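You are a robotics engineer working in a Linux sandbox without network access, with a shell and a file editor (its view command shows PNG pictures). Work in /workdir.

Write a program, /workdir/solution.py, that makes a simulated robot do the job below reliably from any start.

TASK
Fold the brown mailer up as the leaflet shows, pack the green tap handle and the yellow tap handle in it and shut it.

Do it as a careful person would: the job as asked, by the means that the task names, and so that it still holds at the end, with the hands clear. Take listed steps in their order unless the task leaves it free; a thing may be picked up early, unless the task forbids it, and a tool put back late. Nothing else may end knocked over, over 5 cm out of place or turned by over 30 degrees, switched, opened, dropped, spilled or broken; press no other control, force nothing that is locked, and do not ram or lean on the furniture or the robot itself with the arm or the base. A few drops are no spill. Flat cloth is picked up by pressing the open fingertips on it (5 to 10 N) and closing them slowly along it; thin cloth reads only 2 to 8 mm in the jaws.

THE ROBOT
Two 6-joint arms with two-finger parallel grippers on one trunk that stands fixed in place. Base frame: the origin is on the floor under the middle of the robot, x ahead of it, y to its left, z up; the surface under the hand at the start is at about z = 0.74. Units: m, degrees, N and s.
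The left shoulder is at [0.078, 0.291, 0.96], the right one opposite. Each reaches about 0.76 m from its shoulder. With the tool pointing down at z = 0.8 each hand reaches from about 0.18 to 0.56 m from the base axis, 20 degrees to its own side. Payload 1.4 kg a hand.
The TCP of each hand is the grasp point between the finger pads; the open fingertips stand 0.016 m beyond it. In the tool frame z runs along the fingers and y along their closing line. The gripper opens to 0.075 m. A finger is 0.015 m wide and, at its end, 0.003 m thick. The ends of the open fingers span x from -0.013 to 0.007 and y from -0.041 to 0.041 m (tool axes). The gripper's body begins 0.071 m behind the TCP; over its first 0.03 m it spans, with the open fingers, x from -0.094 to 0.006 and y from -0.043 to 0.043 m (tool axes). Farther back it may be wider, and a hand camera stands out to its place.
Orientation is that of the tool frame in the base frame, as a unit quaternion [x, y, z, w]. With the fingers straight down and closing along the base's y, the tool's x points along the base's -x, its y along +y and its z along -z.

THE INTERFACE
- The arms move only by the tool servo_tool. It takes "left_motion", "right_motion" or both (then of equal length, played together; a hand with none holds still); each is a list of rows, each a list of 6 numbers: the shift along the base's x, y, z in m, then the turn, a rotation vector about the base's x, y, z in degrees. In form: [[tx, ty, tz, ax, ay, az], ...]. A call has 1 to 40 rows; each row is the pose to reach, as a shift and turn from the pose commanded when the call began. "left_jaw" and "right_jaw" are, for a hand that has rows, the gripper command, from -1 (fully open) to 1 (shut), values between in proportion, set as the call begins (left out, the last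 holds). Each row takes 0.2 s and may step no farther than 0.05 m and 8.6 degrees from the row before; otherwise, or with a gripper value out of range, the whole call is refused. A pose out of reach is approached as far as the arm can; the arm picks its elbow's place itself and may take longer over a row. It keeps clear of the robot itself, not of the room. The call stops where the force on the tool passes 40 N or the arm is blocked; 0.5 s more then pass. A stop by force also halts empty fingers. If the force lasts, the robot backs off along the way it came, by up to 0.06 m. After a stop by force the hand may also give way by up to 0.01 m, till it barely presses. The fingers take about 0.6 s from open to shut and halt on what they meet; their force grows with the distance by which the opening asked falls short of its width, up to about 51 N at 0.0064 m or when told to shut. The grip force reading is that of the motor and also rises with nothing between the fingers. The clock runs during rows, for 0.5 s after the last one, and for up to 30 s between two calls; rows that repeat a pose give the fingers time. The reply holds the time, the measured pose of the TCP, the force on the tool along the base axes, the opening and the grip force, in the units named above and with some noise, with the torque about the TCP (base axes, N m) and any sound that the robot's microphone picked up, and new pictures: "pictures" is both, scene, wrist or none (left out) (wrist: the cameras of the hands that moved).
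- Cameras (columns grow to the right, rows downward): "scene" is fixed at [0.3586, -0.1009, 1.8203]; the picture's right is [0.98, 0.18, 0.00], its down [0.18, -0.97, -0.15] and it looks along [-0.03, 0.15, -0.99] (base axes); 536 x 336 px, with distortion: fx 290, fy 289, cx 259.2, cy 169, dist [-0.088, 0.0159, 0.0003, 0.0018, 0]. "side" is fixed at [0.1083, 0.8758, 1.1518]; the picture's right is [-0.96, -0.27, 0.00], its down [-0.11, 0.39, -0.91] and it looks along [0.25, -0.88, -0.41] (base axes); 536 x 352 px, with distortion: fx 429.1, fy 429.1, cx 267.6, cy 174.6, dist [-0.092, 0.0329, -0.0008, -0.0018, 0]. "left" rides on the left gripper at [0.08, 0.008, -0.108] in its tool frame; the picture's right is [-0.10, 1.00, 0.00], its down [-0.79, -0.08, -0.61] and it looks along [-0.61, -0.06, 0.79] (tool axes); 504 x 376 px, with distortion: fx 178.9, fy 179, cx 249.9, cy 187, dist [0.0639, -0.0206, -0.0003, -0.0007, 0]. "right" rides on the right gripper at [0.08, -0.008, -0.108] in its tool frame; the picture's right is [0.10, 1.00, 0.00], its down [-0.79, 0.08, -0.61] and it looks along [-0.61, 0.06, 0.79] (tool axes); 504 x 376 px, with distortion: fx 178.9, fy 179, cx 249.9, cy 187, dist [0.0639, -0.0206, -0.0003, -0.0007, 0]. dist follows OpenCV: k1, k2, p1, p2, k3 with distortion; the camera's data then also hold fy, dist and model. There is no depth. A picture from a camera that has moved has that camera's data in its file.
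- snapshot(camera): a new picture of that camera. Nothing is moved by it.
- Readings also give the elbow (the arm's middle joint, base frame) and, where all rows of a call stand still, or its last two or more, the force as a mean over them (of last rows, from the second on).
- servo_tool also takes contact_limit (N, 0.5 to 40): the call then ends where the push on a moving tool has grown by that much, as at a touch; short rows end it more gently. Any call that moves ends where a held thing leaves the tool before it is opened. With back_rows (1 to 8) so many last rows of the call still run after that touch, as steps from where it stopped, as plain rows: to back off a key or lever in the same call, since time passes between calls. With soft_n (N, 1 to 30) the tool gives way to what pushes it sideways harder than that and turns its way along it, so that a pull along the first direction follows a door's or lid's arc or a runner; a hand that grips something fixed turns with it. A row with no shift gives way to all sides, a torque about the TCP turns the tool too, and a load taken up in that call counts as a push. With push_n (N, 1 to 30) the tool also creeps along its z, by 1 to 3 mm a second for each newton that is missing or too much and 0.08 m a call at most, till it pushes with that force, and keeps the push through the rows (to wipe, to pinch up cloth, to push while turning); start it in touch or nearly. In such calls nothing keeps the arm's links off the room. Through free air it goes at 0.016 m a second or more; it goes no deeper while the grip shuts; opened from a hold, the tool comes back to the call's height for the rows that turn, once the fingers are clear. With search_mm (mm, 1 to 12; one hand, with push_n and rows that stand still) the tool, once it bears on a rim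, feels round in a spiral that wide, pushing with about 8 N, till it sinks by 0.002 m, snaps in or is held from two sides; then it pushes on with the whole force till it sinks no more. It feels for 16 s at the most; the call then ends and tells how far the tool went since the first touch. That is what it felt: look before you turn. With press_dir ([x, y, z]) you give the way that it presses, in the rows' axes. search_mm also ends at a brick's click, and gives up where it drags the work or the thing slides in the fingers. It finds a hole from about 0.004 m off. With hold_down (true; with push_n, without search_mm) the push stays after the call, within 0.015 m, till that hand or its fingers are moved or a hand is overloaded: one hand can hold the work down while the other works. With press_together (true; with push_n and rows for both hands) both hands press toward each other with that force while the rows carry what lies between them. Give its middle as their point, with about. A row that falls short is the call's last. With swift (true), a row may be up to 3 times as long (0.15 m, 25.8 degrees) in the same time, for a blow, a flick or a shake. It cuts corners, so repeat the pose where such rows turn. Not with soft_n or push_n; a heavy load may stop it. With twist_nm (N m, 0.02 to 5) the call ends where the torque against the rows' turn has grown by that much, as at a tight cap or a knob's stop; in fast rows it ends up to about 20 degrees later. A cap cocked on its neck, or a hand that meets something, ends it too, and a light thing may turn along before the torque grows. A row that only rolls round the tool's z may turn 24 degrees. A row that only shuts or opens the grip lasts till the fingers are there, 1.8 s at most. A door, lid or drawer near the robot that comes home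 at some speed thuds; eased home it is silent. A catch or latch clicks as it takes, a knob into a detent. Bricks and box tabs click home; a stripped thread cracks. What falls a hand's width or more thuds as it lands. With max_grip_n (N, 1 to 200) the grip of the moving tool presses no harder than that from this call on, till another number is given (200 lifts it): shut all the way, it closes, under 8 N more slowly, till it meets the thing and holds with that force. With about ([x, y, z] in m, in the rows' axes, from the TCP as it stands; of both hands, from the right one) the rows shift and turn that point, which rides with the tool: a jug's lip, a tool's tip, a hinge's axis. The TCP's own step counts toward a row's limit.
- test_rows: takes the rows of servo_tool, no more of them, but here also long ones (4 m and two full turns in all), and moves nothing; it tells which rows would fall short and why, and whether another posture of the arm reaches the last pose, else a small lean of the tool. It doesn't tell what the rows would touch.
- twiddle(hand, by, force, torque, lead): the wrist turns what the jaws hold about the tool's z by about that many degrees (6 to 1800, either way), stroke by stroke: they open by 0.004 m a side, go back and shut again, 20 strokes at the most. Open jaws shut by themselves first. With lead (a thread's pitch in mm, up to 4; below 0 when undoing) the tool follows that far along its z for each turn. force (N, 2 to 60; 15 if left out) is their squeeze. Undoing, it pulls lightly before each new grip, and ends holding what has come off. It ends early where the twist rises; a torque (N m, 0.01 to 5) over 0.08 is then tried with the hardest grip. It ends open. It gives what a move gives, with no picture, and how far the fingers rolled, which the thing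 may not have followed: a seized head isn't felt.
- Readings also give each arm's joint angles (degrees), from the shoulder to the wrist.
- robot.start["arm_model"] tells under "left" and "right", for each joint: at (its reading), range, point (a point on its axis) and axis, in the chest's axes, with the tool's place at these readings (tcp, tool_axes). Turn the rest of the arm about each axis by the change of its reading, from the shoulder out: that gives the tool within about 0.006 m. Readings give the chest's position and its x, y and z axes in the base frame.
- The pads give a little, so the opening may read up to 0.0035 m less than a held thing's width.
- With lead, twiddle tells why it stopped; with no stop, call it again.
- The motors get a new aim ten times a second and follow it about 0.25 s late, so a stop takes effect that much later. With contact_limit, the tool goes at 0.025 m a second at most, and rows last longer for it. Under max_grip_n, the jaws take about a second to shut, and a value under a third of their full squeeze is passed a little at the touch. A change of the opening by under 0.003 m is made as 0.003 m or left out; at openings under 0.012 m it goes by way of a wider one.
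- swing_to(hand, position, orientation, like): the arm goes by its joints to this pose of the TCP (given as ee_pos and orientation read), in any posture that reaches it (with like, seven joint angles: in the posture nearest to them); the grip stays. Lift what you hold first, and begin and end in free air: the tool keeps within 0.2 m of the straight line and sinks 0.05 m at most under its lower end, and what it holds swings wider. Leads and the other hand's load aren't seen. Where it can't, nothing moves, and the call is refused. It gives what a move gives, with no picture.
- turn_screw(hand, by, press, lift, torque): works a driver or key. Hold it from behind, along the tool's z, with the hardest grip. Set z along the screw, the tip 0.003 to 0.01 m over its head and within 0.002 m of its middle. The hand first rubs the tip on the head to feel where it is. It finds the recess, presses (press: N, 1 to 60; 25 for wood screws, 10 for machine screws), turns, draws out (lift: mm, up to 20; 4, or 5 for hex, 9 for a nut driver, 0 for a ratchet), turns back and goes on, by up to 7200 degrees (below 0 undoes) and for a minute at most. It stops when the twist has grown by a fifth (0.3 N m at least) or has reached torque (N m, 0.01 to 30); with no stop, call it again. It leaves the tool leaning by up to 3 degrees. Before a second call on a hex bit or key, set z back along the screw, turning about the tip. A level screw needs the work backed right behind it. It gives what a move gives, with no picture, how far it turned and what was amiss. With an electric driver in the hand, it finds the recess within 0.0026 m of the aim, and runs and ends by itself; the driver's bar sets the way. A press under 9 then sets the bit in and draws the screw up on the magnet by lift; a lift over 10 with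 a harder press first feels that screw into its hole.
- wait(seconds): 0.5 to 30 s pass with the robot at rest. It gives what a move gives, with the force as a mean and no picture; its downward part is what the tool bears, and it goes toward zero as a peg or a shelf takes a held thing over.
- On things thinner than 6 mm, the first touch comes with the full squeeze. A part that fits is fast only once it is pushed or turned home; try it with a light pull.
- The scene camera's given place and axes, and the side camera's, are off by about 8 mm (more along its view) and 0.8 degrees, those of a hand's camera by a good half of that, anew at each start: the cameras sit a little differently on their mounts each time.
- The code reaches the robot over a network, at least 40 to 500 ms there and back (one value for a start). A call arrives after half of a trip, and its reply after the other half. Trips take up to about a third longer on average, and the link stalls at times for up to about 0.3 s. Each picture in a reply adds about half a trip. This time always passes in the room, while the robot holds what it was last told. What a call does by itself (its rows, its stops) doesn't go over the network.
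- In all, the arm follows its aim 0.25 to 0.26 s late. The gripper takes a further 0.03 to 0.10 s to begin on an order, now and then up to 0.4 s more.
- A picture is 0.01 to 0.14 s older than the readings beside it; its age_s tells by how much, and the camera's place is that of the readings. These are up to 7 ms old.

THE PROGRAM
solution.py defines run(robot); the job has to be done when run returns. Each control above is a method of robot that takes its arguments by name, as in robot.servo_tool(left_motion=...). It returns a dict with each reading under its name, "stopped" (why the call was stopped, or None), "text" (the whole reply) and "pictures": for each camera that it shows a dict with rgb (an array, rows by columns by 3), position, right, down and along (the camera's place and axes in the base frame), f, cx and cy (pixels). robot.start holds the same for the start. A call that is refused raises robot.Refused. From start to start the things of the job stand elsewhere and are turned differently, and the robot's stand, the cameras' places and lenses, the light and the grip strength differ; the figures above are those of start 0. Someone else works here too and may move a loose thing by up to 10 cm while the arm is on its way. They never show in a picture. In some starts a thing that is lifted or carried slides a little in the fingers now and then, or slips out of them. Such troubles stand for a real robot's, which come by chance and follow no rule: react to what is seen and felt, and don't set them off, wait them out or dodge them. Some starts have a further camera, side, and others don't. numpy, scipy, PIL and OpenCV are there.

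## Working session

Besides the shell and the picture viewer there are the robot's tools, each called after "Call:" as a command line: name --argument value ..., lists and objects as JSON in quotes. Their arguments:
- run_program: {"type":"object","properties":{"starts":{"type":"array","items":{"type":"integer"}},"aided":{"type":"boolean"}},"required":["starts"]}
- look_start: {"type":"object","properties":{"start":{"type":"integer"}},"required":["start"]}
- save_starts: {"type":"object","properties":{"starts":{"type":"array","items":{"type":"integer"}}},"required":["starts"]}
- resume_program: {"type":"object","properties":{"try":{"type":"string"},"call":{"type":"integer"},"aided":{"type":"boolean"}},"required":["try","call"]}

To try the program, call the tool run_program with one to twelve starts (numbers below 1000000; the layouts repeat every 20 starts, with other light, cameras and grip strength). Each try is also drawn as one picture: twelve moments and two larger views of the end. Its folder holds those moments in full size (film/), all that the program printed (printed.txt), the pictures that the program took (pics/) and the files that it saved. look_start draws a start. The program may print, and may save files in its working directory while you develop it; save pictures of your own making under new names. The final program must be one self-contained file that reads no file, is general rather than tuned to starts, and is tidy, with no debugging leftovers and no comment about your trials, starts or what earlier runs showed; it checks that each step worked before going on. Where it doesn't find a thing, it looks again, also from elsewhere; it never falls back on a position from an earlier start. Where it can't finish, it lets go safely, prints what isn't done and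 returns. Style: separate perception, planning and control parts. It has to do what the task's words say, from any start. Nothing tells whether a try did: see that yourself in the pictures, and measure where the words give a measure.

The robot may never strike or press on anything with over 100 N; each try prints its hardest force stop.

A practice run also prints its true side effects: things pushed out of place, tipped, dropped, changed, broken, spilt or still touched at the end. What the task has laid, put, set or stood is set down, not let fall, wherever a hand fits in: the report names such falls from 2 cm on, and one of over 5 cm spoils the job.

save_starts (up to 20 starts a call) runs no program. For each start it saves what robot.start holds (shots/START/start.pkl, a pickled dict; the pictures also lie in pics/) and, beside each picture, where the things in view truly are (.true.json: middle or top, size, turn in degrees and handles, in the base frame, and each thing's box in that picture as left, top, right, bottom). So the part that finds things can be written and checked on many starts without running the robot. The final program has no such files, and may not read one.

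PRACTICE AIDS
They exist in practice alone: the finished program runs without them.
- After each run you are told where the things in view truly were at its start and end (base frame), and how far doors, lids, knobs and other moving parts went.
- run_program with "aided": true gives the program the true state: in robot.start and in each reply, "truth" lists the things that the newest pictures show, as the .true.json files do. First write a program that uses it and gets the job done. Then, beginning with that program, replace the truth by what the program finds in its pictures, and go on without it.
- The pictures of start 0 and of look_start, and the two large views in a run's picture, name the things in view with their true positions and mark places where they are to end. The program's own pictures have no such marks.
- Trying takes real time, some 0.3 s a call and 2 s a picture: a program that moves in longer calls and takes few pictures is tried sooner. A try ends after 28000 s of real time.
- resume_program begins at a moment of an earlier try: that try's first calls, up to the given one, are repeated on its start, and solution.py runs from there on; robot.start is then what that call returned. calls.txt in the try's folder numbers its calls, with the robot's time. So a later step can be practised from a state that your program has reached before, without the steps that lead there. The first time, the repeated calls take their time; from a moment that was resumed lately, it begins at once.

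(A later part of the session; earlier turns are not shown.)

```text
truly, at the start (base frame, m): brown mailer middle [0.368, 0.042, 0.741], turned -90.0 degrees; green tap handle middle [0.475, 0.423, 0.749], turned -91.0 degrees; brown mailer inside top [0.372, 0.042, 0.743], turned -90.0 degrees; yellow tap handle middle [0.566, -0.192, 0.749], turned -173.0 degrees; brown mailer left front ear middle [0.287, 0.165, 0.741], turned to -0.0 degrees (shut 90.0, open 0.0); brown mailer left outer wall middle [0.368, 0.176, 0.741], turned to -0.0 degrees (shut 90.0, open 0.0); brown mailer left wall top middle [0.368, 0.21, 0.741], turned to -0.0 degrees (shut 90.0, open 0.0); brown mailer left inner wall middle [0.368, 0.243, 0.741], turned to -0.0 degrees (shut 90.0, open 0.0); brown mailer front wall middle [0.286, 0.042, 0.741], turned to 0.0 degrees (shut 90.0, open 0.0); brown mailer left back ear middle [0.449, 0.165, 0.741], turned to 0.0 degrees (shut 90.0, open 0.0); brown mailer back wall middle [0.45, 0.042, 0.741], turned to -0.0 degrees (shut 90.0, open 0.0); brown mailer left lid wing middle [0.531, 0.157, 0.741], turned to 0.0 degrees (shut 90.0, open 0.0); brown mailer right front ear middle [0.288, -0.08, 0.741], turned to -0.0 degrees (shut 90.0, open 0.0); brown mailer right inner wall middle [0.368, -0.159, 0.741], turned to -0.0 degrees (shut 90.0, open 0.0); brown mailer right outer wall middle [0.368, -0.092, 0.741], turned to -0.0 degrees (shut 90.0, open 0.0); brown mailer lid middle [0.531, 0.042, 0.741], turned to -0.0 degrees (shut 90.0, open 0.0)
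truly, at the end (base frame, m): brown mailer middle [0.36, 0.001, 0.741], turned -87.0 degrees; green tap handle middle [0.381, -0.001, 0.752], turned -88.0 degrees; brown mailer inside top [0.364, 0.001, 0.743], turned -87.0 degrees; yellow tap handle middle [0.343, 0.001, 0.752], turned -90.0 degrees
truly, parts that move: brown mailer left front ear turns from 90 (shut) to 0 (open) degrees: -0 at the start, -12.9 to 161 on the way, 89.4 at the end; brown mailer left outer wall turns from 90 (shut) to 0 (open) degrees: -0 at the start, -0.1 to 90.4 on the way, 89.6 at the end; brown mailer left wall top turns from 90 (shut) to 0 (open) degrees: -0 at the start, -0.1 to 98.3 on the way, 85 at the end; brown mailer left inner wall turns from 90 (shut) to 0 (open) degrees: -0 at the start, -0.1 to 110.2 on the way, 94.3 at the end; brown mailer front wall turns from 90 (shut) to 0 (open) degrees: 0 at the start, 0 to 141.1 on the way, 89.2 at the end; brown mailer left back ear turns from 90 (shut) to 0 (open) degrees: 0 at the start, -22.7 to 154.6 on the way, 89.5 at the end; brown mailer back wall turns from 90 (shut) to 0 (open) degrees: -0 at the start, -0 to 144.9 on the way, 91.2 at the end; brown mailer left lid wing turns from 90 (shut) to 0 (open) degrees: 0 at the start, 0 to 172 on the way, 95.4 at the end
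Try 1 to lay the handles aside: the left fingers did not get hold of the green handle.
Try 1 to crease the front and back walls: the crease of the right wing stands at 2 degrees.
Try 1 to fold the ears in: the crease of the right front ear stands at 58 degrees.
Try 1 to roll the left wall in: the crease of the back stands at 82 degrees.
Try 1 to fold the wings: the left fingers did not get hold of a folded wing.
END t 1714.2

start 104: the program ran to its end; ended at 1796 s after 1220 calls; force stops 0; side effects: none; picture: runs/080_start104/film.png
truly, at the start (base frame, m): brown mailer middle [0.332, 0.04, 0.741], turned -73.0 degrees; green tap handle middle [0.463, 0.34, 0.749], turned 37.0 degrees; brown mailer inside top [0.336, 0.041, 0.743], turned -73.0 degrees; yellow tap handle middle [0.452, -0.186, 0.749], turned 13.0 degrees; brown mailer left inner wall middle [0.273, 0.232, 0.741], turned to -0.0 degrees (shut 90.0, open 0.0); brown mailer right inner wall middle [0.391, -0.152, 0.741], turned to -0.0 degrees (shut 90.0, open 0.0); brown mailer left wall top middle [0.283, 0.201, 0.741], turned to -0.0 degrees (shut 90.0, open 0.0); brown mailer right wall top middle [0.381, -0.12, 0.741], turned to -0.0 degrees (shut 90.0, open 0.0); brown mailer right front ear middle [0.291, -0.101, 0.741], turned to -0.0 degrees (shut 90.0, open 0.0); brown mailer left back ear middle [0.373, 0.181, 0.741], turned to 0.0 degrees (shut 90.0, open 0.0)
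truly, at the end (base frame, m): brown mailer middle [0.346, -0.001, 0.741], turned -88.0 degrees; green tap handle middle [0.365, 0.0, 0.752], turned -89.0 degrees; brown mailer inside top [0.35, -0.001, 0.743], turned -88.0 degrees; yellow tap handle middle [0.33, 0.0, 0.752], turned 91.0 degrees
truly, parts that move: brown mailer left inner wall turns from 90 (shut) to 0 (open) degrees: -0 at the start, -0.5 to 112.3 on the way, 96.5 at the end; brown mailer right inner wall turns from 90 (shut) to 0 (open) degrees: -0 at the start, -0 to 112.5 on the way, 96.4 at the end; brown mailer left wall top turns from 90 (shut) to 0 (open) degrees: -0 at the start, -0 to 96.7 on the way, 82.8 at the end; brown mailer right wall top turns from 90 (shut) to 0 (open) degrees: -0 at the start, -0 to 98.6 on the way, 82.8 at the end; brown mailer right front ear turns from 90 (shut) to 0 (open) degrees: -0 at the start, -8.5 to 158.9 on the way, 89.4 at the end; brown mailer left back ear turns from 90 (shut) to 0 (open) degrees: 0 at the start, -27.7 to 156.8 on the way, 89.5 at the end; brown mailer left outer wall turns from 90 (shut) to 0 (open) degrees: -0 at the start, -0.1 to 90.4 on the way, 89.6 at the end; brown mailer left lid wing turns from 90 (shut) to 0 (open) degrees: 0 at the start, 0 to 172 on the way, 94.3 at the end
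Try 1 to crease the front and back walls: the crease of the right wing stands at -1 degrees.
Try 2 to crease the front and back walls: the crease of the right wing stands at 6 degrees.
Try 1 to fold the ears in: the crease of the right front ear stands at 33 degrees.
Try 1 to roll the left wall in: the crease of the back stands at 75 degrees.
Try 1 to pack the handles: the right fingers did not get hold of the yellow handle.
Try 1 to fold the wings: the left fingers did not get hold of a folded wing.
END t 1796.3

start 105: the program ran to its end; ended at 2087 s after 1357 calls; force stops 0; side effects: none; picture: runs/080_start105/film.png
truly, at the start (base frame, m): brown mailer middle [0.272, 0.016, 0.741], turned -91.0 degrees; green tap handle middle [0.482, 0.293, 0.749], turned -106.0 degrees; brown mailer inside top [0.276, 0.016, 0.743], turned -91.0 degrees; yellow tap handle middle [0.277, -0.461, 0.749], turned -99.0 degrees; brown mailer left back ear middle [0.354, 0.137, 0.741], turned to 0.0 degrees (shut 90.0, open 0.0); brown mailer left outer wall middle [0.274, 0.15, 0.741], turned to -0.0 degrees (shut 90.0, open 0.0); brown mailer left wall top middle [0.274, 0.183, 0.741], turned to -0.0 degrees (shut 90.0, open 0.0); brown mailer back wall middle [0.354, 0.015, 0.741], turned to -0.0 degrees (shut 90.0, open 0.0); brown mailer left inner wall middle [0.275, 0.216, 0.741], turned to -0.0 degrees (shut 90.0, open 0.0); brown mailer left lid wing middle [0.436, 0.128, 0.741], turned to 0.0 degrees (shut 90.0, open 0.0); brown mailer left front ear middle [0.193, 0.139, 0.741], turned to -0.0 degrees (shut 90.0, open 0.0); brown mailer lid middle [0.434, 0.014, 0.741], turned to -0.0 degrees (shut 90.0, open 0.0); brown mailer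 front wall middle [0.19, 0.017, 0.741], turned to 0.0 degrees (shut 90.0, open 0.0); brown mailer tuck flap middle [0.511, 0.013, 0.741], turned to -0.0 degrees (shut 90.0, open 0.0); brown mailer right back ear middle [0.351, -0.108, 0.741], turned to 0.0 degrees (shut 90.0, open 0.0); brown mailer right outer wall middle [0.27, -0.118, 0.741], turned to -0.0 degrees (shut 90.0, open 0.0)
truly, at the end (base frame, m): brown mailer middle [0.395, 0.014, 0.741], turned -78.0 degrees; green tap handle middle [0.417, 0.014, 0.752], turned -79.0 degrees; brown mailer inside top [0.399, 0.014, 0.743], turned -78.0 degrees; yellow tap handle middle [0.378, 0.009, 0.752], turned 95.0 degrees; brown mailer left wall top middle [0.375, 0.112, 0.803], turned to 82.1 degrees (shut 90.0, open 0.0)
truly, parts that move: brown mailer left back ear turns from 90 (shut) to 0 (open) degrees: 0 at the start, -30.3 to 157.2 on the way, 89.5 at the end; brown mailer left outer wall turns from 90 (shut) to 0 (open) degrees: -0 at the start, -0.1 to 90.4 on the way, 89.6 at the end; brown mailer left wall top turns from 90 (shut) to 0 (open) degrees: -0 at the start, -0.1 to 98.6 on the way, 82.1 at the end; brown mailer back wall turns from 90 (shut) to 0 (open) degrees: -0 at the start, -0 to 147.7 on the way, 90.8 at the end; brown mailer left inner wall turns from 90 (shut) to 0 (open) degrees: -0 at the start, -0 to 110.6 on the way, 97.2 at the end; brown mailer left lid wing turns from 90 (shut) to 0 (open) degrees: 0 at the start, 0 to 172 on the way, 95.9 at the end; brown mailer left front ear turns from 90 (shut) to 0 (open) degrees: -0 at the start, -5.7 to 164.4 on the way, 89.5 at the end; brown mailer lid turns from 90 (shut) to 0 (open) degrees: -0 at the start, -74.1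 to 85.9 on the way, 51.7 at the end
Try 1 to lay the handles aside: the left fingers did not get hold of the green handle.
Try 1 to crease the front and back walls: the crease of the right wing stands at 0 degrees.
Try 1 to fold the ears in: the crease of the right back ear stands at -13 degrees.
Try 2 to fold the ears in: the crease of the left back ear stands at -15 degrees.
Try 1 to shut the lid: the crease of the lid stands at 51 degrees.
Try 2 to shut the lid: the crease of the lid stands at 53 degrees.
Try 3 to shut the lid: the crease of the tuck stands at 94 degrees.
TROUBLE 12 shut the lid

start 106: the program ran to its end; ended at 1944 s after 1210 calls; force stops 0; side effects: none; picture: runs/080_start106/film.png
truly, at the start (base frame, m): brown mailer middle [0.267, -0.107, 0.741], turned -93.0 degrees; green tap handle middle [0.508, 0.257, 0.749], turned 135.0 degrees; brown mailer inside top [0.271, -0.107, 0.743], turned -93.0 degrees; yellow tap handle middle [0.408, -0.404, 0.749], turned -19.0 degrees; brown mailer right back ear middle [0.341, -0.234, 0.741], turned to 0.0 degrees (shut 90.0, open 0.0); brown mailer right lid wing middle [0.423, -0.23, 0.741], turned to 0.0 degrees (shut 90.0, open 0.0); brown mailer right wall top middle [0.258, -0.275, 0.741], turned to -0.0 degrees (shut 90.0, open 0.0); brown mailer right outer wall middle [0.26, -0.241, 0.741], turned to -0.0 degrees (shut 90.0, open 0.0); brown mailer right inner wall middle [0.256, -0.307, 0.741], turned to -0.0 degrees (shut 90.0, open 0.0); brown mailer back wall middle [0.35, -0.112, 0.741], turned to -0.0 degrees (shut 90.0, open 0.0); brown mailer lid middle [0.43, -0.116, 0.741], turned to -0.0 degrees (shut 90.0, open 0.0); brown mailer right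 front ear middle [0.18, -0.225, 0.741], turned to -0.0 degrees (shut 90.0, open 0.0); brown mailer tuck flap middle [0.506, -0.12, 0.741], turned to -0.0 degrees (shut 90.0, open 0.0); brown mailer front wall middle [0.186, -0.102, 0.741], turned to 0.0 degrees (shut 90.0, open 0.0); brown mailer left back ear middle [0.355, 0.011, 0.741], turned to 0.0 degrees (shut 90.0, open 0.0); brown mailer left lid wing middle [0.436, -0.002, 0.741], turned to 0.0 degrees (shut 90.0, open 0.0)
truly, at the end (base frame, m): brown mailer middle [0.366, -0.005, 0.741], turned -90.0 degrees; green tap handle middle [0.389, -0.01, 0.752], turned 90.0 degrees; brown mailer inside top [0.37, -0.005, 0.743], turned -90.0 degrees; yellow tap handle middle [0.35, -0.006, 0.752], turned 91.0 degrees
truly, parts that move: brown mailer right back ear turns from 90 (shut) to 0 (open) degrees: 0 at the start, -23.8 to 157.5 on the way, 89.5 at the end; brown mailer right lid wing turns from 90 (shut) to 0 (open) degrees: 0 at the start, 0 to 172 on the way, 96.2 at the end; brown mailer right wall top turns from 90 (shut) to 0 (open) degrees: -0 at the start, -0.1 to 98.6 on the way, 81.4 at the end; brown mailer right outer wall turns from 90 (shut) to 0 (open) degrees: -0 at the start, -0.4 to 90.4 on the way, 89.6 at the end; brown mailer right inner wall turns from 90 (shut) to 0 (open) degrees: -0 at the start, -0 to 110.5 on the way, 97.8 at the end; brown mailer back wall turns from 90 (shut) to 0 (open) degrees: -0 at the start, -0 to 145.2 on the way, 91.2 at the end; brown mailer lid turns from 90 (shut) to 0 (open) degrees: -0 at the start, -72.6 to 91.5 on the way, 91.4 at the end; brown mailer right front ear turns from 90 (shut) to 0 (open) degrees: -0 at the start, -7.9 to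 160.8 on the way, 89.4 at the end
Try 1 to square the blank up: a move ended early: out of reach.
Try 1 to crease the front and back walls: the crease of the right wing stands at 4 degrees.
Try 1 to fold the ears in: the crease of the left front ear stands at 37 degrees.
Try 1 to roll the left wall in: the crease of the left top stands at -3 degrees.
Try 2 to roll the left wall in: the crease of the left top stands at -7 degrees.
Try 1 to fold the wings: the left fingers did not get hold of a folded wing.
END t 1943.8

start 107: the program ran to its end; ended at 2149 s after 1198 calls; force stops 0; side effects: none; picture: runs/080_start107/film.png
truly, at the start (base frame, m): brown mailer middle [0.278, 0.008, 0.741], turned -64.0 degrees; green tap handle middle [0.486, 0.276, 0.749], turned -171.0 degrees; brown mailer inside top [0.282, 0.01, 0.743], turned -64.0 degrees; yellow tap handle middle [0.276, -0.399, 0.749], turned 7.0 degrees; brown mailer right front ear middle [0.259, -0.137, 0.741], turned to -0.0 degrees (shut 90.0, open 0.0); brown mailer right wall top middle [0.351, -0.143, 0.741], turned to -0.0 degrees (shut 90.0, open 0.0); brown mailer right outer wall middle [0.336, -0.113, 0.741], turned to -0.0 degrees (shut 90.0, open 0.0); brown mailer right inner wall middle [0.365, -0.173, 0.741], turned to -0.0 degrees (shut 90.0, open 0.0); brown mailer left outer wall middle [0.22, 0.129, 0.741], turned to -0.0 degrees (shut 90.0, open 0.0); brown mailer left back ear middle [0.298, 0.153, 0.741], turned to 0.0 degrees (shut 90.0, open 0.0); brown mailer left wall top middle [0.206, 0.159, 0.741], turned to -0.0 degrees (shut 90.0, open 0.0); brown mailer left front ear middle [0.153, 0.083, 0.741], turned to -0.0 degrees (shut 90.0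, open 0.0); brown mailer right back ear middle [0.404, -0.068, 0.741], turned to 0.0 degrees (shut 90.0, open 0.0); brown mailer back wall middle [0.352, 0.043, 0.741], turned to -0.0 degrees (shut 90.0, open 0.0); brown mailer left inner wall middle [0.191, 0.189, 0.741], turned to -0.0 degrees (shut 90.0, open 0.0); brown mailer front wall middle [0.205, -0.028, 0.741], turned to 0.0 degrees (shut 90.0, open 0.0)
truly, at the end (base frame, m): brown mailer middle [0.359, 0.002, 0.741], turned -88.0 degrees; green tap handle middle [0.381, 0.002, 0.752], turned 91.0 degrees; brown mailer inside top [0.363, 0.002, 0.743], turned -88.0 degrees; yellow tap handle middle [0.343, 0.001, 0.752], turned 95.0 degrees
truly, parts that move: brown mailer right front ear turns from 90 (shut) to 0 (open) degrees: -0 at the start, -4.2 to 157.7 on the way, 89.4 at the end; brown mailer right wall top turns from 90 (shut) to 0 (open) degrees: -0 at the start, -0.1 to 98.5 on the way, 82.2 at the end; brown mailer right outer wall turns from 90 (shut) to 0 (open) degrees: -0 at the start, -0 to 90.4 on the way, 89.6 at the end; brown mailer right inner wall turns from 90 (shut) to 0 (open) degrees: -0 at the start, -0.1 to 111 on the way, 97 at the end; brown mailer left outer wall turns from 90 (shut) to 0 (open) degrees: -0 at the start, -0.1 to 90.4 on the way, 89.6 at the end; brown mailer left back ear turns from 90 (shut) to 0 (open) degrees: 0 at the start, -27.9 to 159.4 on the way, 89.5 at the end; brown mailer left wall top turns from 90 (shut) to 0 (open) degrees: -0 at the start, -0.1 to 98.6 on the way, 83.8 at the end; brown mailer left front ear turns from 90 (shut) to 0 (open) degrees: -0 at the start, -4.2 to 159.4 on the way, 89.4 at the end
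Try 1 to lay the handles aside: the yellow handle is nowhere to be seen.
Try 1 to crease the front and back walls: the crease of the right wing stands at -1 degrees.
Try 2 to crease the front and back walls: the crease of the right wing stands at 7 degrees.
Try 1 to roll the left wall in: the crease of the back stands at 76 degrees.
Try 2 to roll the left wall in: the crease of the back stands at 83 degrees.
Try 1 to fold the wings: the left fingers did not get hold of a folded wing.
Try 1 to shut the lid: the crease of the tuck stands at 94 degrees.
Try 2 to shut the lid: the crease of the lid stands at 82 degrees.
Try 3 to shut the lid: an arm has no free way to where it has to go.
TROUBLE 12 shut the lid

start 108: the program ran to its end; ended at 1987 s after 1191 calls; force stops 0; side effects: none; picture: runs/080_start108/film.png
truly, at the start (base frame, m): brown mailer middle [0.266, -0.018, 0.741], turned -105.0 degrees; green tap handle middle [0.432, 0.333, 0.749], turned -152.0 degrees; brown mailer inside top [0.27, -0.019, 0.743], turned -105.0 degrees; yellow tap handle middle [0.372, -0.28, 0.749], turned -135.0 degrees; brown mailer right back ear middle [0.313, -0.157, 0.741], turned to 0.0 degrees (shut 90.0, open 0.0); brown mailer right outer wall middle [0.232, -0.148, 0.741], turned to -0.0 degrees (shut 90.0, open 0.0); brown mailer right lid wing middle [0.394, -0.17, 0.741], turned to 0.0 degrees (shut 90.0, open 0.0); brown mailer right wall top middle [0.224, -0.181, 0.741], turned to -0.0 degrees (shut 90.0, open 0.0); brown mailer back wall middle [0.345, -0.039, 0.741], turned to -0.0 degrees (shut 90.0, open 0.0); brown mailer right inner wall middle [0.215, -0.213, 0.741], turned to -0.0 degrees (shut 90.0, open 0.0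); brown mailer lid middle [0.423, -0.059, 0.741], turned to -0.0 degrees (shut 90.0, open 0.0); brown mailer right front ear middle [0.157, -0.117, 0.741], turned to -0.0 degrees (shut 90.0, open 0.0); brown mailer front wall middle [0.187, 0.002, 0.741], turned to 0.0 degrees (shut 90.0, open 0.0); brown mailer tuck flap middle [0.497, -0.078, 0.741], turned to -0.0 degrees (shut 90.0, open 0.0); brown mailer left back ear middle [0.374, 0.08, 0.741], turned to 0.0 degrees (shut 90.0, open 0.0); brown mailer left lid wing middle [0.452, 0.052, 0.741], turned to 0.0 degrees (shut 90.0, open 0.0)
truly, at the end (base frame, m): brown mailer middle [0.378, 0.0, 0.741], turned -90.0 degrees; green tap handle middle [0.397, 0.001, 0.752], turned 91.0 degrees; brown mailer inside top [0.382, 0.0, 0.743], turned -90.0 degrees; yellow tap handle middle [0.36, 0.0, 0.752], turned -89.0 degrees; brown mailer right lid wing middle [0.414, -0.113, 0.851], turned to 26.3 degrees (shut 90.0, open 0.0)
truly, parts that move: brown mailer right back ear turns from 90 (shut) to 0 (open) degrees: 0 at the start, -26 to 158.1 on the way, 89.5 at the end; brown mailer right outer wall turns from 90 (shut) to 0 (open) degrees: -0 at the start, -2.7 to 90.4 on the way, 89.6 at the end; brown mailer right lid wing turns from 90 (shut) to 0 (open) degrees: 0 at the start, 0 to 52.4 on the way, 26.3 at the end; brown mailer right wall top turns from 90 (shut) to 0 (open) degrees: -0 at the start, -0.1 to 99.5 on the way, 82.4 at the end; brown mailer back wall turns from 90 (shut) to 0 (open) degrees: -0 at the start, -0 to 145.9 on the way, 90.7 at the end; brown mailer right inner wall turns from 90 (shut) to 0 (open) degrees: -0 at the start, -0.1 to 109.7 on the way, 96.8 at the end; brown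 mailer lid turns from 90 (shut) to 0 (open) degrees: -0 at the start, -71 to 18.9 on the way, 4.6 at the end; brown mailer right front ear turns from 90 (shut) to 0 (open) degrees: -0 at the start, -17.2 to 157.5 on the way, 89.5 at the end
Try 1 to lay the handles aside: the left fingers did not get hold of the green handle.
Try 1 to crease the front and back walls: the crease of the right wing stands at 0 degrees.
Try 2 to crease the front and back walls: the crease of the right wing stands at 7 degrees.
Try 1 to fold the ears in: the crease of the right front ear stands at 2 degrees.
Try 1 to roll the left wall in: the crease of the left top stands at -1 degrees.
Try 2 to roll the left wall in: the tab of the left wall does not click home.
Try 1 to fold the wings: the right fingers did not get hold of a folded wing.
Try 2 to fold the wings: an arm has no free way to where it has to go.
Try 3 to fold the wings: an arm has no free way to where it has to go.
TROUBLE 11 fold the wings

start 109: the program ran to its end; ended at 1013 s after 600 calls; force stops 0; side effects: none; picture: runs/080_start109/film.png
truly, at the start (base frame, m): brown mailer middle [0.4, -0.143, 0.741], turned -84.0 degrees; green tap handle middle [0.442, 0.267, 0.749], turned 107.0 degrees; brown mailer inside top [0.404, -0.143, 0.743], turned -84.0 degrees; yellow tap handle middle [0.455, -0.455, 0.749], turned 28.0 degrees; brown mailer right front ear middle [0.333, -0.273, 0.741], turned to -0.0 degrees (shut 90.0, open 0.0); brown mailer left inner wall middle [0.379, 0.057, 0.741], turned to -0.0 degrees (shut 90.0, open 0.0); brown mailer left wall top middle [0.382, 0.024, 0.741], turned to -0.0 degrees (shut 90.0, open 0.0); brown mailer front wall middle [0.319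, -0.152, 0.741], turned to 0.0 degrees (shut 90.0, open 0.0); brown mailer left outer wall middle [0.386, -0.01, 0.741], turned to -0.0 degrees (shut 90.0, open 0.0); brown mailer right outer wall middle [0.414, -0.276, 0.741], turned to -0.0 degrees (shut 90.0, open 0.0); brown mailer left front ear middle [0.307, -0.03, 0.741], turned to -0.0 degrees (shut 90.0, open 0.0); brown mailer right wall top middle [0.418, -0.31, 0.741], turned to -0.0 degrees (shut 90.0, open 0.0); brown mailer right inner wall middle [0.422, -0.343, 0.741], turned to -0.0 degrees (shut 90.0, open 0.0); brown mailer left back ear middle [0.467, -0.013, 0.741], turned to 0.0 degrees (shut 90.0, open 0.0); brown mailer right back ear middle [0.493, -0.256, 0.741], turned to 0.0 degrees (shut 90.0, open 0.0); brown mailer back wall middle [0.482, -0.134, 0.741], turned to -0.0 degrees (shut 90.0, open 0.0)
truly, at the end (base frame, m): brown mailer middle [0.446, -0.016, 0.741], turned -86.0 degrees; green tap handle middle [0.409, 0.404, 0.749], turned 0.0 degrees; brown mailer inside top [0.45, -0.016, 0.743], turned -86.0 degrees; yellow tap handle middle [0.398, -0.417, 0.749], turned -1.0 degrees; brown mailer left inner wall middle [0.433, 0.184, 0.742], turned to -0.0 degrees (shut 90.0, open 0.0); brown mailer right inner wall middle [0.459, -0.217, 0.742], turned to 0.0 degrees (shut 90.0, open 0.0); brown mailer right wall top middle [0.457, -0.184, 0.742], turned to 0.9 degrees (shut 90.0, open 0.0)
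truly, parts that move: brown mailer right front ear turns from 90 (shut) to 0 (open) degrees: -0 at the start, -16.7 to 156.6 on the way, 85.6 at the end; brown mailer left inner wall turns from 90 (shut) to 0 (open) degrees: -0 at the start, -0 to 0.1 on the way, -0 at the end; brown mailer left wall top turns from 90 (shut) to 0 (open) degrees: -0 at the start, -0.1 to -0 on the way, -0.1 at the end; brown mailer front wall turns from 90 (shut) to 0 (open) degrees: 0 at the start, 0 to 142.7 on the way, 70.9 at the end; brown mailer left outer wall turns from 90 (shut) to 0 (open) degrees: -0 at the start, -0 to 1.2 on the way, 0.1 at the end; brown mailer right outer wall turns from 90 (shut) to 0 (open) degrees: -0 at the start, -2.9 to 0.9 on the way, 0.1 at the end; brown mailer left front ear turns from 90 (shut) to 0 (open) degrees: -0 at the start, -16.7 to 155.2 on the way, 85 at the end; brown mailer right wall top turns from 90 (shut) to 0 (open) degrees: -0 at the start, -0.1 to 2.3 on the way, 0.9 at the end
Try 1 to crease the front and back walls: the crease of the right wing stands at 2 degrees.
Try 1 to fold the ears in: the crease of the right front ear stands at 1 degrees.
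Try 2 to fold the ears in: the crease of the left front ear stands at 33 degrees.
Try 3 to fold the ears in: the crease of the left back ear stands at -12 degrees.
TROUBLE 6 fold the ears in

start 111: the program ran to its end; ended at 1026 s after 494 calls; force stops 0; side effects: none; picture: runs/080_start111/film.png
truly, at the start (base frame, m): brown mailer middle [0.333, -0.03, 0.741], turned -84.0 degrees; green tap handle middle [0.492, 0.27, 0.749], turned -9.0 degrees; brown mailer inside top [0.337, -0.03, 0.743], turned -84.0 degrees; yellow tap handle middle [0.394, -0.401, 0.749], turned -142.0 degrees; brown mailer right outer wall middle [0.347, -0.163, 0.741], turned to -0.0 degrees (shut 90.0, open 0.0); brown mailer right wall top middle [0.351, -0.197, 0.741], turned to -0.0 degrees (shut 90.0, open 0.0); brown mailer right inner wall middle [0.354, -0.23, 0.741], turned to -0.0 degrees (shut 90.0, open 0.0); brown mailer right back ear middle [0.426, -0.144, 0.741], turned to 0.0 degrees (shut 90.0, open 0.0); brown mailer right front ear middle [0.266, -0.16, 0.741], turned to -0.0 degrees (shut 90.0, open 0.0); brown mailer right lid wing middle [0.507, -0.127, 0.741], turned to 0.0 degrees (shut 90.0, open 0.0); brown mailer front wall middle [0.252, -0.039, 0.741], turned to 0.0 degrees (shut 90.0, open 0.0); brown mailer back wall middle [0.415, -0.022, 0.741], turned to -0.0 degrees (shut 90.0, open 0.0); brown mailer left front ear middle [0.241, 0.083, 0.741], turned to -0.0 degrees (shut 90.0, open 0.0); brown mailer left outer wall middle [0.319, 0.103, 0.741], turned to -0.0 degrees (shut 90.0, open 0.0); brown mailer left wall top middle [0.316, 0.137, 0.741], turned to -0.0 degrees (shut 90.0, open 0.0); brown mailer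 left inner wall middle [0.313, 0.17, 0.741], turned to -0.0 degrees (shut 90.0, open 0.0)
truly, at the end (base frame, m): brown mailer middle [0.432, -0.023, 0.741], turned -85.0 degrees; green tap handle middle [0.408, 0.4, 0.749], turned -2.0 degrees; brown mailer inside top [0.436, -0.023, 0.743], turned -85.0 degrees; yellow tap handle middle [0.379, -0.423, 0.749], turned 179.0 degrees; brown mailer left inner wall middle [0.415, 0.177, 0.742], turned to -0.0 degrees (shut 90.0, open 0.0); brown mailer right inner wall middle [0.449, -0.223, 0.742], turned to 0.1 degrees (shut 90.0, open 0.0)
truly, parts that move: brown mailer right outer wall turns from 90 (shut) to 0 (open) degrees: -0 at the start, -5.1 to 1 on the way, 0.1 at the end; brown mailer right wall top turns from 90 (shut) to 0 (open) degrees: -0 at the start, -0 to 3.9 on the way, 0.9 at the end; brown mailer right inner wall turns from 90 (shut) to 0 (open) degrees: -0 at the start, -0 to 0.1 on the way, 0.1 at the end; brown mailer right back ear turns from 90 (shut) to 0 (open) degrees: 0 at the start, -27.1 to 0.1 on the way, -11.6 at the end; brown mailer right front ear turns from 90 (shut) to 0 (open) degrees: -0 at the start, -8 to 157.7 on the way, 90.1 at the end; brown mailer right lid wing turns from 90 (shut) to 0 (open) degrees: 0 at the start, 0 to 45.4 on the way, 20.8 at the end; brown mailer front wall turns from 90 (shut) to 0 (open) degrees: 0 at the start, 0 to 138.9 on the way, 69.7 at the end; brown mailer back wall turns from 90 (shut) to 0 (open) degrees: -0 at the start, -0 to 146.3 on the way, 64 at the end
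Try 1 to crease the front and back walls: the crease of the right wing stands at 2 degrees.
Try 1 to fold the ears in: the crease of the right front ear stands at 9 degrees.
Try 2 to fold the ears in: the crease of the right back ear stands at -12 degrees.
Try 3 to fold the ears in: the crease of the right back ear stands at -13 degrees.
TROUBLE 6 fold the ears in

start 112: the program ran to its end; ended at 1163 s after 687 calls; force stops 0; side effects: none; picture: runs/080_start112/film.png
truly, at the start (base frame, m): brown mailer middle [0.321, 0.099, 0.741], turned -74.0 degrees; green tap handle middle [0.396, 0.378, 0.749], turned -58.0 degrees; brown mailer inside top [0.325, 0.1, 0.743], turned -74.0 degrees; yellow tap handle middle [0.466, -0.211, 0.749], turned 132.0 degrees; brown mailer right front ear middle [0.278, -0.041, 0.741], turned to -0.0 degrees (shut 90.0, open 0.0); brown mailer left outer wall middle [0.284, 0.228, 0.741], turned to -0.0 degrees (shut 90.0, open 0.0); brown mailer left back ear middle [0.365, 0.239, 0.741], turned to 0.0 degrees (shut 90.0, open 0.0); brown mailer left wall top middle [0.275, 0.26, 0.741], turned to -0.0 degrees (shut 90.0, open 0.0); brown mailer right outer wall middle [0.358, -0.03, 0.741], turned to -0.0 degrees (shut 90.0, open 0.0); brown mailer left inner wall middle [0.265, 0.292, 0.741], turned to -0.0 degrees (shut 90.0, open 0.0); brown mailer front wall middle [0.243, 0.076, 0.741], turned to 0.0 degrees (shut 90.0, open 0.0); brown mailer right wall top middle [0.368, -0.062, 0.741], turned to -0.0 degrees (shut 90.0, open 0.0); brown mailer left front ear middle [0.21, 0.194, 0.741], turned to -0.0 degrees (shut 90.0, open 0.0); brown mailer right inner wall middle [0.377, -0.094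, 0.741], turned to -0.0 degrees (shut 90.0, open 0.0); brown mailer left lid wing middle [0.446, 0.254, 0.741], turned to 0.0 degrees (shut 90.0, open 0.0); brown mailer back wall middle [0.4, 0.122, 0.741], turned to -0.0 degrees (shut 90.0, open 0.0)
truly, at the end (base frame, m): brown mailer middle [0.438, -0.013, 0.741], turned -90.0 degrees; green tap handle middle [0.41, 0.406, 0.749], turned -1.0 degrees; brown mailer inside top [0.442, -0.013, 0.743], turned -90.0 degrees; yellow tap handle middle [0.399, -0.421, 0.749], turned 179.0 degrees; brown mailer right inner wall middle [0.439, -0.213, 0.742], turned to -0.0 degrees (shut 90.0, open 0.0); brown mailer left inner wall middle [0.438, 0.188, 0.742], turned to -0.0 degrees (shut 90.0, open 0.0); brown mailer right wall top middle [0.439, -0.18, 0.742], turned to -0.1 degrees (shut 90.0, open 0.0)
truly, parts that move: brown mailer right front ear turns from 90 (shut) to 0 (open) degrees: -0 at the start, -9.2 to 156.9 on the way, 84.6 at the end; brown mailer left outer wall turns from 90 (shut) to 0 (open) degrees: -0 at the start, -0 to 1.3 on the way, 0.1 at the end; brown mailer left back ear turns from 90 (shut) to 0 (open) degrees: 0 at the start, -28.3 to 1 on the way, -10.5 at the end; brown mailer left wall top turns from 90 (shut) to 0 (open) degrees: -0 at the start, -0.1 to -0 on the way, -0 at the end; brown mailer right outer wall turns from 90 (shut) to 0 (open) degrees: -0 at the start, -0 to 1 on the way, 0.1 at the end; brown mailer left inner wall turns from 90 (shut) to 0 (open) degrees: -0 at the start, -0 to 0.1 on the way, -0 at the end; brown mailer front wall turns from 90 (shut) to 0 (open) degrees: 0 at the start, 0 to 139.4 on the way, 65.5 at the end; brown mailer right wall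 top turns from 90 (shut) to 0 (open) degrees: -0 at the start, -0.1 to -0 on the way, -0.1 at the end
Try 1 to crease the front and back walls: the crease of the right wing stands at -2 degrees.
Try 2 to crease the front and back walls: the crease of the right wing stands at 2 degrees.
Try 1 to fold the ears in: the crease of the left back ear stands at -13 degrees.
Try 2 to fold the ears in: the crease of the left back ear stands at -10 degrees.
Try 3 to fold the ears in: the crease of the left back ear stands at -9 degrees.
TROUBLE 6 fold the ears in
```

```bash
cd /workdir; grep -v "^  c[0-9]" runs/080_start103/log.txt | cut -c1-150
```

```text
== 0 find the things and calibrate the arms call 0 t 0
cal: place off [ 1.55 -1.47 -1.2 ] leaflet [712.38  11.22   4.3 ]
== 1 lay the handles aside call 50 t 84
2 green [471.0, 419.0, -88.0] off [-13.5, -0.2, 4.7]
3 green [481.0, 418.0, -92.0] off [-3.7, -1.0, -0.3]
  pinch the green handle 0.0
Try 1 to lay the handles aside: the left fingers did not get hold of the green handle.
  at ['park_handles:1950', 'move_handle:1924', 'pick:1908', 'pinch:2425', 'pinch:1813']
  state 
5 take_stock c72 [369.3, 40.4, -1.2] d[0, 0, 0] e[-0.3, -0.1, 0.0] fit170  | 
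6 green [409.0, 387.0, -91.0] off [-1.1, -1.3, -0.0]
7 green [406.0, 388.0, -91.0] off [-4.1, -0.5, -0.0]
  pinch the green handle 35.7
  regauge green 13.5 true [14.2 -2.3] o 35.7
  regauge green 13.0 true [ 9.  -1.9] o 35.7
  regauge green 13.1 true [ 9.6 -1.2] o 35.7
  regauge green 12.9 true [ 9.1 -1.9] o 35.7
8 green [399.0, 416.0, -1.0] off [-2.9, -0.4, -0.0]
9 yellow [549.0, -206.0, -176.0] off [-13.2, -8.6, -2.0]
10 yellow [559.0, -202.0, -174.0] off [-3.6, -4.1, 0.5]
  pinch the yellow handle 35.5
  regauge yellow 12.7 true [17.1  2.2] o 35.5
  regauge yellow 11.6 true [20.6  2.1] o 35.5
  regauge yellow 11.6 true [20.4  2. ] o 35.5
  regauge yellow 10.8 true [20.3  1.1] o 35.5
11 yellow [400.0, -414.0, 179.0] off [-7.8, -0.6, -1.0]
== 2 square the blank up call 124 t 192
12 slide c142 [347.1, 2.4, -1.5] d[2, 2, 1] e[-0.7, -0.5, -0.3] fit176  | 
== 3 crease the front and back walls call 143 t 230
13 crease_walls c152 [347.0, 2.8, -1.5] d[0, 0, 0] e[-0.8, -0.2, -0.3] fit153  | 
14 crease_walls c165 [347.2, 2.6, -1.6] d[0, 0, 0] e[-0.5, -0.4, -0.4] fit151 Rw=5 | Rbe~-4/0 Ro~-5/-0
Try 1 to crease the front and back walls: the crease of the right wing stands at 2 degrees.
  at ['crease_walls:2041', 'require:1817']
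  state Rw=5
16 take_stock c176 [347.7, 2.1, -1.6] d[0, 0, 0] e[-1.1, -0.8, -0.4] fit175  | 
17 crease_walls c185 [347.8, 2.4, -1.6] d[0, 0, 0] e[-0.9, -0.5, -0.4] fit152  | Rt~4/0
18 crease_walls c198 [348.0, 2.3, -1.7] d[0, 0, 0] e[-0.7, 0.3, -0.5] fit149 Rw=24 | Rbe~-4/0 Ro~-5/-0 Rt~5/0
  pinch a wing 2.1
19 crease_walls c212 [348.3, 2.7, -1.5] d[0, 0, 0] e[-0.4, 0.7, -0.3] fit153 Rw=40 | Rt~5/0
20 crease_walls c224 [347.1, 5.3, -1.4] d[-1, 3, 0] e[-0.7, -0.7, -0.2] fit179  | Rt~4/-0
21 crease_walls c233 [348.1, 5.9, -1.4] d[1, 1, 0] e[-0.7, 0.9, -0.2] fit122 B=2 F=28 lid=-2 | 
22 crease_walls c241 [348.2, 4.8, -1.8] d[0, -1, 0] e[-0.6, 0.9, 0.4] fit170 B=25 lid=1 Rw=24 | 
== 4 raise the back wall call 242 t 424
23 raise_back_wall c264 [348.2, 2.3, -4.5] d[0, -3, -3] e[-1.6, -0.6, -0.3] fit294 lid=-32 Lbe=-10 Rbe=-10 | Lbe~-6/-10
== 5 raise the front wall call 265 t 482
24 slide c284 [405.6, 1.3, -5.5] d[-20, -1, -6] e[-1.2, -0.5, -0.3] fit289  | Ri~-4/0
25 slide c301 [429.6, -2.2, 1.6] d[4, -3, 2] e[-2.1, -1.4, -0.2] fit314  | Ri~-5/0
26 raise_front_wall c310 [429.6, -1.4, 1.7] d[0, 1, 0] e[-2.1, -0.6, -0.1] fit176 B=75 | 
27 raise_front_wall c340 [432.9, -3.3, 3.2] d[3, -2, 1] e[-1.7, -1.4, 0.4] fit323  | Ri~-5/0
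== 6 fold the ears in call 341 t 627
28 fold_ears c349 [432.7, -2.1, 3.2] d[0, 1, 0] e[-1.9, -0.2, 0.4] fit224 F=79 | 
29 fold_ears c378 [435.5, -0.0, 4.4] d[3, 2, 1] e[-2.2, -0.1, -0.4] fit231 Rfe=58 | Ri~-5/0
Try 1 to fold the ears in: the crease of the right front ear stands at 58 degrees.
  at ['fold_ears:2113', 'require:1817']
  state B=75 F=79 lid=-32 Lbe=-10 Lfe=-1 Rbe=-10 Rfe=58 Rw=24
31 take_stock c392 [436.2, -1.3, 4.3] d[1, -1, 0] e[-1.5, -1.4, -0.5] fit326  | Ri~-4/0
32 fold_ears c401 [435.8, -0.6, 4.4] d[0, 1, 0] e[-1.9, -0.7, -0.4] fit224  | 
33 fold_ears c430 [435.9, -0.4, 4.4] d[0, 0, 0] e[-1.8, 0.5, -0.4] fit213  | Ri~-4/0
34 fold_ears c459 [435.8, -1.0, 4.3] d[0, -1, 0] e[-1.9, -0.1, -0.5] fit221  | Ri~-4/0 Rw~23/18
35 fold_ears c470 [434.9, -1.5, 4.1] d[-1, -1, 0] e[-2.8, -0.6, -0.7] fit204  | 
36 fold_ears c499 [435.2, -1.3, 4.0] d[0, 0, 0] e[-2.5, -0.4, 0.2] fit208  | Lw~4/0
37 fold_ears c528 [436.4, -1.5, 3.2] d[1, 0, -1] e[-3.3, -0.6, -0.6] fit210  | Li~-4/-0 Lw~4/0 Rt~4/0
== 7 roll the left wall in call 529 t 888
38 raise_side c543 [436.5, -1.5, 3.3] d[0, 0, 0] e[-3.2, -0.6, -0.5] fit210  | Lw~4/0 Rt~5/0
  pinch a side wall 2.3
39 raise_side c558 [435.4, -0.2, 3.7] d[-1, 1, 0] e[-3.3, -0.2, -0.1] fit208 Lt=19 Li=5 | Lt~23/19 Li~-2/5 Lw~5/0 Rt~6/0
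40 roll_first_side c563 [437.3, -0.7, 4.0] d[2, 0, 0] e[-1.4, -0.7, 0.2] fit346 Lo=36 | Lt~23/19 Li~-2/5 Rt~4/0
41 press_ears c575 [436.2, 0.5, 3.8] d[-1, 1, 0] e[-1.5, 0.4, -0.0] fit274 B=82 F=90 | Lt~23/19 Li~-2/5 Rt~4/0
Try 1 to roll the left wall in: the crease of the back stands at 82 degrees.
  at ['roll_first_side:2187', 'press_ears:2149', 'require:1817']
  state B=82 F=90 lid=-34 Lt=19 Li=5 Rbe=88 Rfe=85 Rw=18
43 take_stock c586 [439.8, -0.2, 4.9] d[4, -1, 1] e[-0.9, -0.3, 0.1] fit341  | Li~-1/5
44 roll_first_side c589 [439.8, -0.2, 4.9] d[0, 0, 0] e[-0.9, -0.3, 0.1] fit342  | Li~-1/5
45 press_ears c602 [438.9, 1.1, 4.5] d[-1, 1, 0] e[-1.9, 1.1, -0.3] fit259 B=86 Rbe=89 Rfe=88 | Lt~22/19 Li~0/5 Rbe~85/89 Rfe~84/88
== 8 roll the right wall in call 629 t 1064
46 roll_second_side c633 [440.0, 0.8, 4.8] d[1, 0, 0] e[-0.7, 0.8, -0.0] fit276 Lbe=89 Lo=90 Lt=85 Li=95 Rbe=87 Rfe=86 | 
47 raise_side c646 [438.7, 2.8, 4.1] d[-1, 2, -1] e[-1.0, 0.7, 0.3] fit274  | 
  pinch a side wall 2.3
48 raise_side c664 [438.1, 2.6, 3.7] d[-1, 0, 0] e[-0.7, 0.6, -0.1] fit281 Rt=26 | 
== 9 pack the handles call 695 t 1184
49 pack_handles c698 [439.5, 2.8, 4.0] d[1, 0, 0] e[-0.2, -0.3, -0.8] fit299 Rbe=89 Rfe=89 Ro=90 Rt=83 Ri=97 | 
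50 green [399.0, 416.0, -1.0] off [-2.2, 0.3, -0.0]
51 green [392.0, 418.0, -5.0] off [-9.5, 1.9, -3.8]
52 green [399.0, 416.0, -1.0] off [-2.9, -0.4, -0.0]
  pinch the green handle 35.7
  regauge green 17.2 true [12.6 -0.6] o 35.7
  regauge green 17.7 true [18.2 -0.8] o 35.7
  regauge green 16.6 true [18.4  1.1] o 35.7
  regauge green 16.8 true [17.6  1.4] o 35.7
53 green [461.0, -5.0, -86.0] off [1.5, -6.5, -0.0]
54 pack_handles c729 [438.9, 3.0, 3.8] d[-1, 0, 0] e[-0.9, -0.0, -1.0] fit275  | Rw~14/18
55 pack_handles c733 [439.4, 2.7, 4.0] d[1, 0, 0] e[-0.3, -0.3, -0.8] fit330  | 
56 yellow [404.0, -417.0, -180.0] off [-4.1, -3.6, 0.2]
57 yellow [394.0, -417.0, 178.0] off [-13.8, -3.6, -2.3]
58 yellow [400.0, -414.0, 179.0] off [-7.8, -0.6, -1.0]
  pinch the yellow handle 35.5
  regauge yellow 13.1 true [21.7  1.8] o 35.5
  regauge yellow 13.1 true [18.2 -2.1] o 35.5
  regauge yellow 13.1 true [16.9  3.3] o 35.5
  regauge yellow 13.1 true [17.4  3.4] o 35.5
59 yellow [416.0, 6.0, -90.0] off [-8.3, 3.4, -3.8]
60 pack_handles c764 [439.2, 2.8, 4.3] d[0, 0, 0] e[-0.6, -0.3, -0.5] fit282  | 
== 10 fold the tuck flap call 765 t 1289
61 fold_tuck c769 [439.6, 3.4, 4.1] d[0, 1, 0] e[-0.2, 0.4, -0.7] fit339  | 
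  pinch the near wall 2.5
62 fold_tuck c788 [373.1, 1.8, -1.5] d[-3, -2, 0] e[-1.6, 0.4, -1.3] fit209  | Rw~14/18
  pinch the tuck flap 2.1
63 fold_tuck c802 [373.1, 1.6, -1.5] d[0, 0, 0] e[-1.6, 0.2, -0.3] fit197 lid=-8 | Rw~13/18
== 11 fold the wings call 803 t 1358
  pinch a folded wing 0.0
Try 1 to fold the wings: the left fingers did not get hold of a folded wing.
  at ['fold_wings:2255', 'fold_wing:2240', 'pinch:2425', 'pinch:1813']
  state F=91 lid=5 Lbe=90 Lo=90 Lt=85 Li=94 Lw=30 Rbe=90 Rfe=90 Ro=90 Rt=83 Ri=97
65 take_stock c862 [370.0, 1.5, 1.4] d[-3, 0, 3] e[-0.8, 0.0, -0.4] fit365 tuck=39 | 
66 fold_wings c865 [370.0, 1.5, 1.4] d[0, 0, 0] e[-0.8, -0.0, -0.4] fit365  | 
  pinch the near wall 2.5
67 fold_wings c879 [372.5, 4.2, -1.1] d[-4, 0, 0] e[-1.3, -0.2, -0.9] fit219 lid=1 | Rw~15/18
  pinch a folded wing 5.7
68 fold_wing c929 [372.1, 3.7, -1.1] d[0, -1, 0] e[-2.7, -0.7, -0.9] fit207  | Rw~14/18
69 fold_wings c936 [373.8, 3.9, -0.5] d[2, 0, 1] e[-1.0, -0.5, -0.3] fit366  | 
  pinch the near wall 2.5
70 fold_wings c950 [374.2, -3.4, 1.3] d[-2, 1, 0] e[-1.4, 0.2, 0.5] fit241  | 
  pinch a folded wing 6.3
71 fold_wing c1002 [373.9, -3.7, 0.9] d[0, 0, 0] e[-1.8, -0.0, 0.1] fit256  | 
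== 12 shut the lid call 1010 t 1604
72 shut_lid c1014 [362.6, 0.2, 0.3] d[1, 0, 0] e[-1.1, -0.4, 0.5] fit292  | Lw~99/96
73 shut_lid c1025 [361.9, 0.1, 0.6] d[-1, 0, 0] e[-0.9, -0.6, -0.2] fit231  | 
74 shut_lid c1051 [361.5, -1.2, 0.6] d[0, -1, 0] e[-1.2, -1.8, -0.2] fit122  | 
75 shut_lid c1078 [361.1, -1.2, 0.6] d[0, 0, 0] e[-0.7, -1.8, -0.2] fit150  | 
  STOP stopped in row 4 (right hand): the held thing left the tool; the commanded pose is now the measured 
  STOP stopped in row 4 (right hand): the held thing left the tool; the commanded pose is now the measured 
76 shut_lid c1097 [361.1, -0.6, 0.5] d[0, 1, 0] e[-0.6, -1.2, -0.3] fit156  | tuck~111/105
77 shut_lid c1116 [358.9, -0.8, 1.1] d[-2, 0, 1] e[-1.8, -0.5, -0.7] fit305  | lid~88/92
END t 1714.2
```

```bash
cd /workdir; diff src_bak_0030/47_moves.py src/47_moves.py | cut -c1-190; for r in runs/077_*; do echo $r $(grep -A6 "== 4" $r/log.txt | grep -o "Rw=[-0-9]*" | head -3) $(grep -c "^Try" $r/log.txt); done
```

```text
3,4c3,4
< BOX = {"back": 89.0, "front": 89.0, **{f"{hand} {name}": angle for hand in HANDS for name, angle in (
<     ("outer", 90.0), ("top", 86.0), ("inner", 94.0), ("front ear", 90.0), ("back ear", 90.0))}}
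---
> BOX = {"back": 90.0, "front": 90.0, **{f"{hand} {name}": angle for hand in HANDS for name, angle in (
>     ("outer", 90.0), ("top", 83.0), ("inner", 97.0), ("front ear", 90.0), ("back ear", 90.0))}}
115c115
<         super().__init__("wing", 144.0, 169, (7, -18), 169, (50, 0), 30, 3, 8)
---
>         super().__init__("wing", 144.0, 169, (18, -18), 169, (50, 0), 30, 3, 8)
120c120
<         arc = [self.nail((length - 3) * cos(a) - length, z + length * sin(a), (0, 0.12 * a - 12, 0))
---
>         arc = [self.nail((length - 3) * cos(a) - length, z + length * sin(a), (0, 0.07 * a - 7.5, 0))
122c122
<         return [self.nail(-4, z, (0, -2, -2)), self.nail(-3, z, (0, -12, -3))], arc
---
>         return [self.nail(-4, z, (0, -2, -2)), self.nail(-3, z, (0, -7, -2))], arc
129c129
<         super().__init__("inner", RIM_Y, -26, (7, -8), -8, (50, -12), 36, 5, 14)
---
>         super().__init__("inner", RIM_Y, -26, (18, -18), -8, (50, -12), 36, 5, 14)
159c159
<             yield opening, Step(placed(leaning(lean, -12), carry(t, (self.scoop_x, INNER_Y + reach, -1.2)),
---
>             yield opening, Step(placed(leaning(lean, 0.15 * lean - 20), carry(t, (self.scoop_x, INNER_Y + reach, -1.2)),
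165c165
<         return placed(leaning(0, -12), (self.scoop_x, 105 - opening / 2, z))
---
>         return placed(leaning(0, -20), (self.scoop_x, 105 - opening / 2, z))
227c227
<     position = ((b - a) / 2, EAR_Y, (z_a + z_b) / 2 + CARD / 2 + clear)
---
>     position = ((b - a) / 2 + 0.25 * force, EAR_Y, (z_a + z_b) / 2 + CARD / 2 + clear)
252c252
<                                        (10, 52), (28, 38), (15, 44), (2, 50))])
---
>                                        (12, 50), (0, 50), (-10, 52))])
262c262
<     point = np.array([154, WING_Y + 40 * cos(wing), CARD / 2 + 40 * sin(wing) + 2.2 * force * cos(wing)])
---
>     point = np.array([154, WING_Y + 40 * cos(wing), CARD / 2 + 40 * sin(wing) + 2.2 * force * min(cos(wing), 0)])
292,295c292,297
< def on_flap(lid, force=0.0, clear=0.0):
<     """The front fingertip of the open hand presses straight down on the tuck flap, which brings the lid down."""
<     matrix, tuck = over_lid(-12), TUCK_REST + min(5 * force, 8)
<     return Step(placed(matrix, lid_spot("tuck", 42, lid, tuck) + clear * UP, -30 * np.sign(matrix[0, 1])), -force * UP)
---
> def on_flap(lid, tuck, force=0.0, clear=0.0):
>     """The front fingertip of the open hand pushes on the tuck flap, which brings the lid down."""
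>     matrix = over_lid(-14)
>     inward = lid_panels(lid, tuck)["tuck"][:3, 2]
>     return Step(placed(matrix, lid_spot("tuck", 41, lid, tuck) - clear * inward, -31 * np.sign(matrix[0, 1])),
>                 force * inward)
runs/077_start0 3
runs/077_start1 Rw=22 Rw=39 3
runs/077_start12 Rw=19 Rw=40 5
runs/077_start14 Rw=23 Rw=40 6
runs/077_start16 Rw=23 Rw=40 6
runs/077_start19 3
runs/077_start3 Rw=24 Rw=39 5
runs/077_start5 7
runs/077_start7 Rw=23 Rw=40 2
runs/077_start9 Rw=22 Rw=40 5
```

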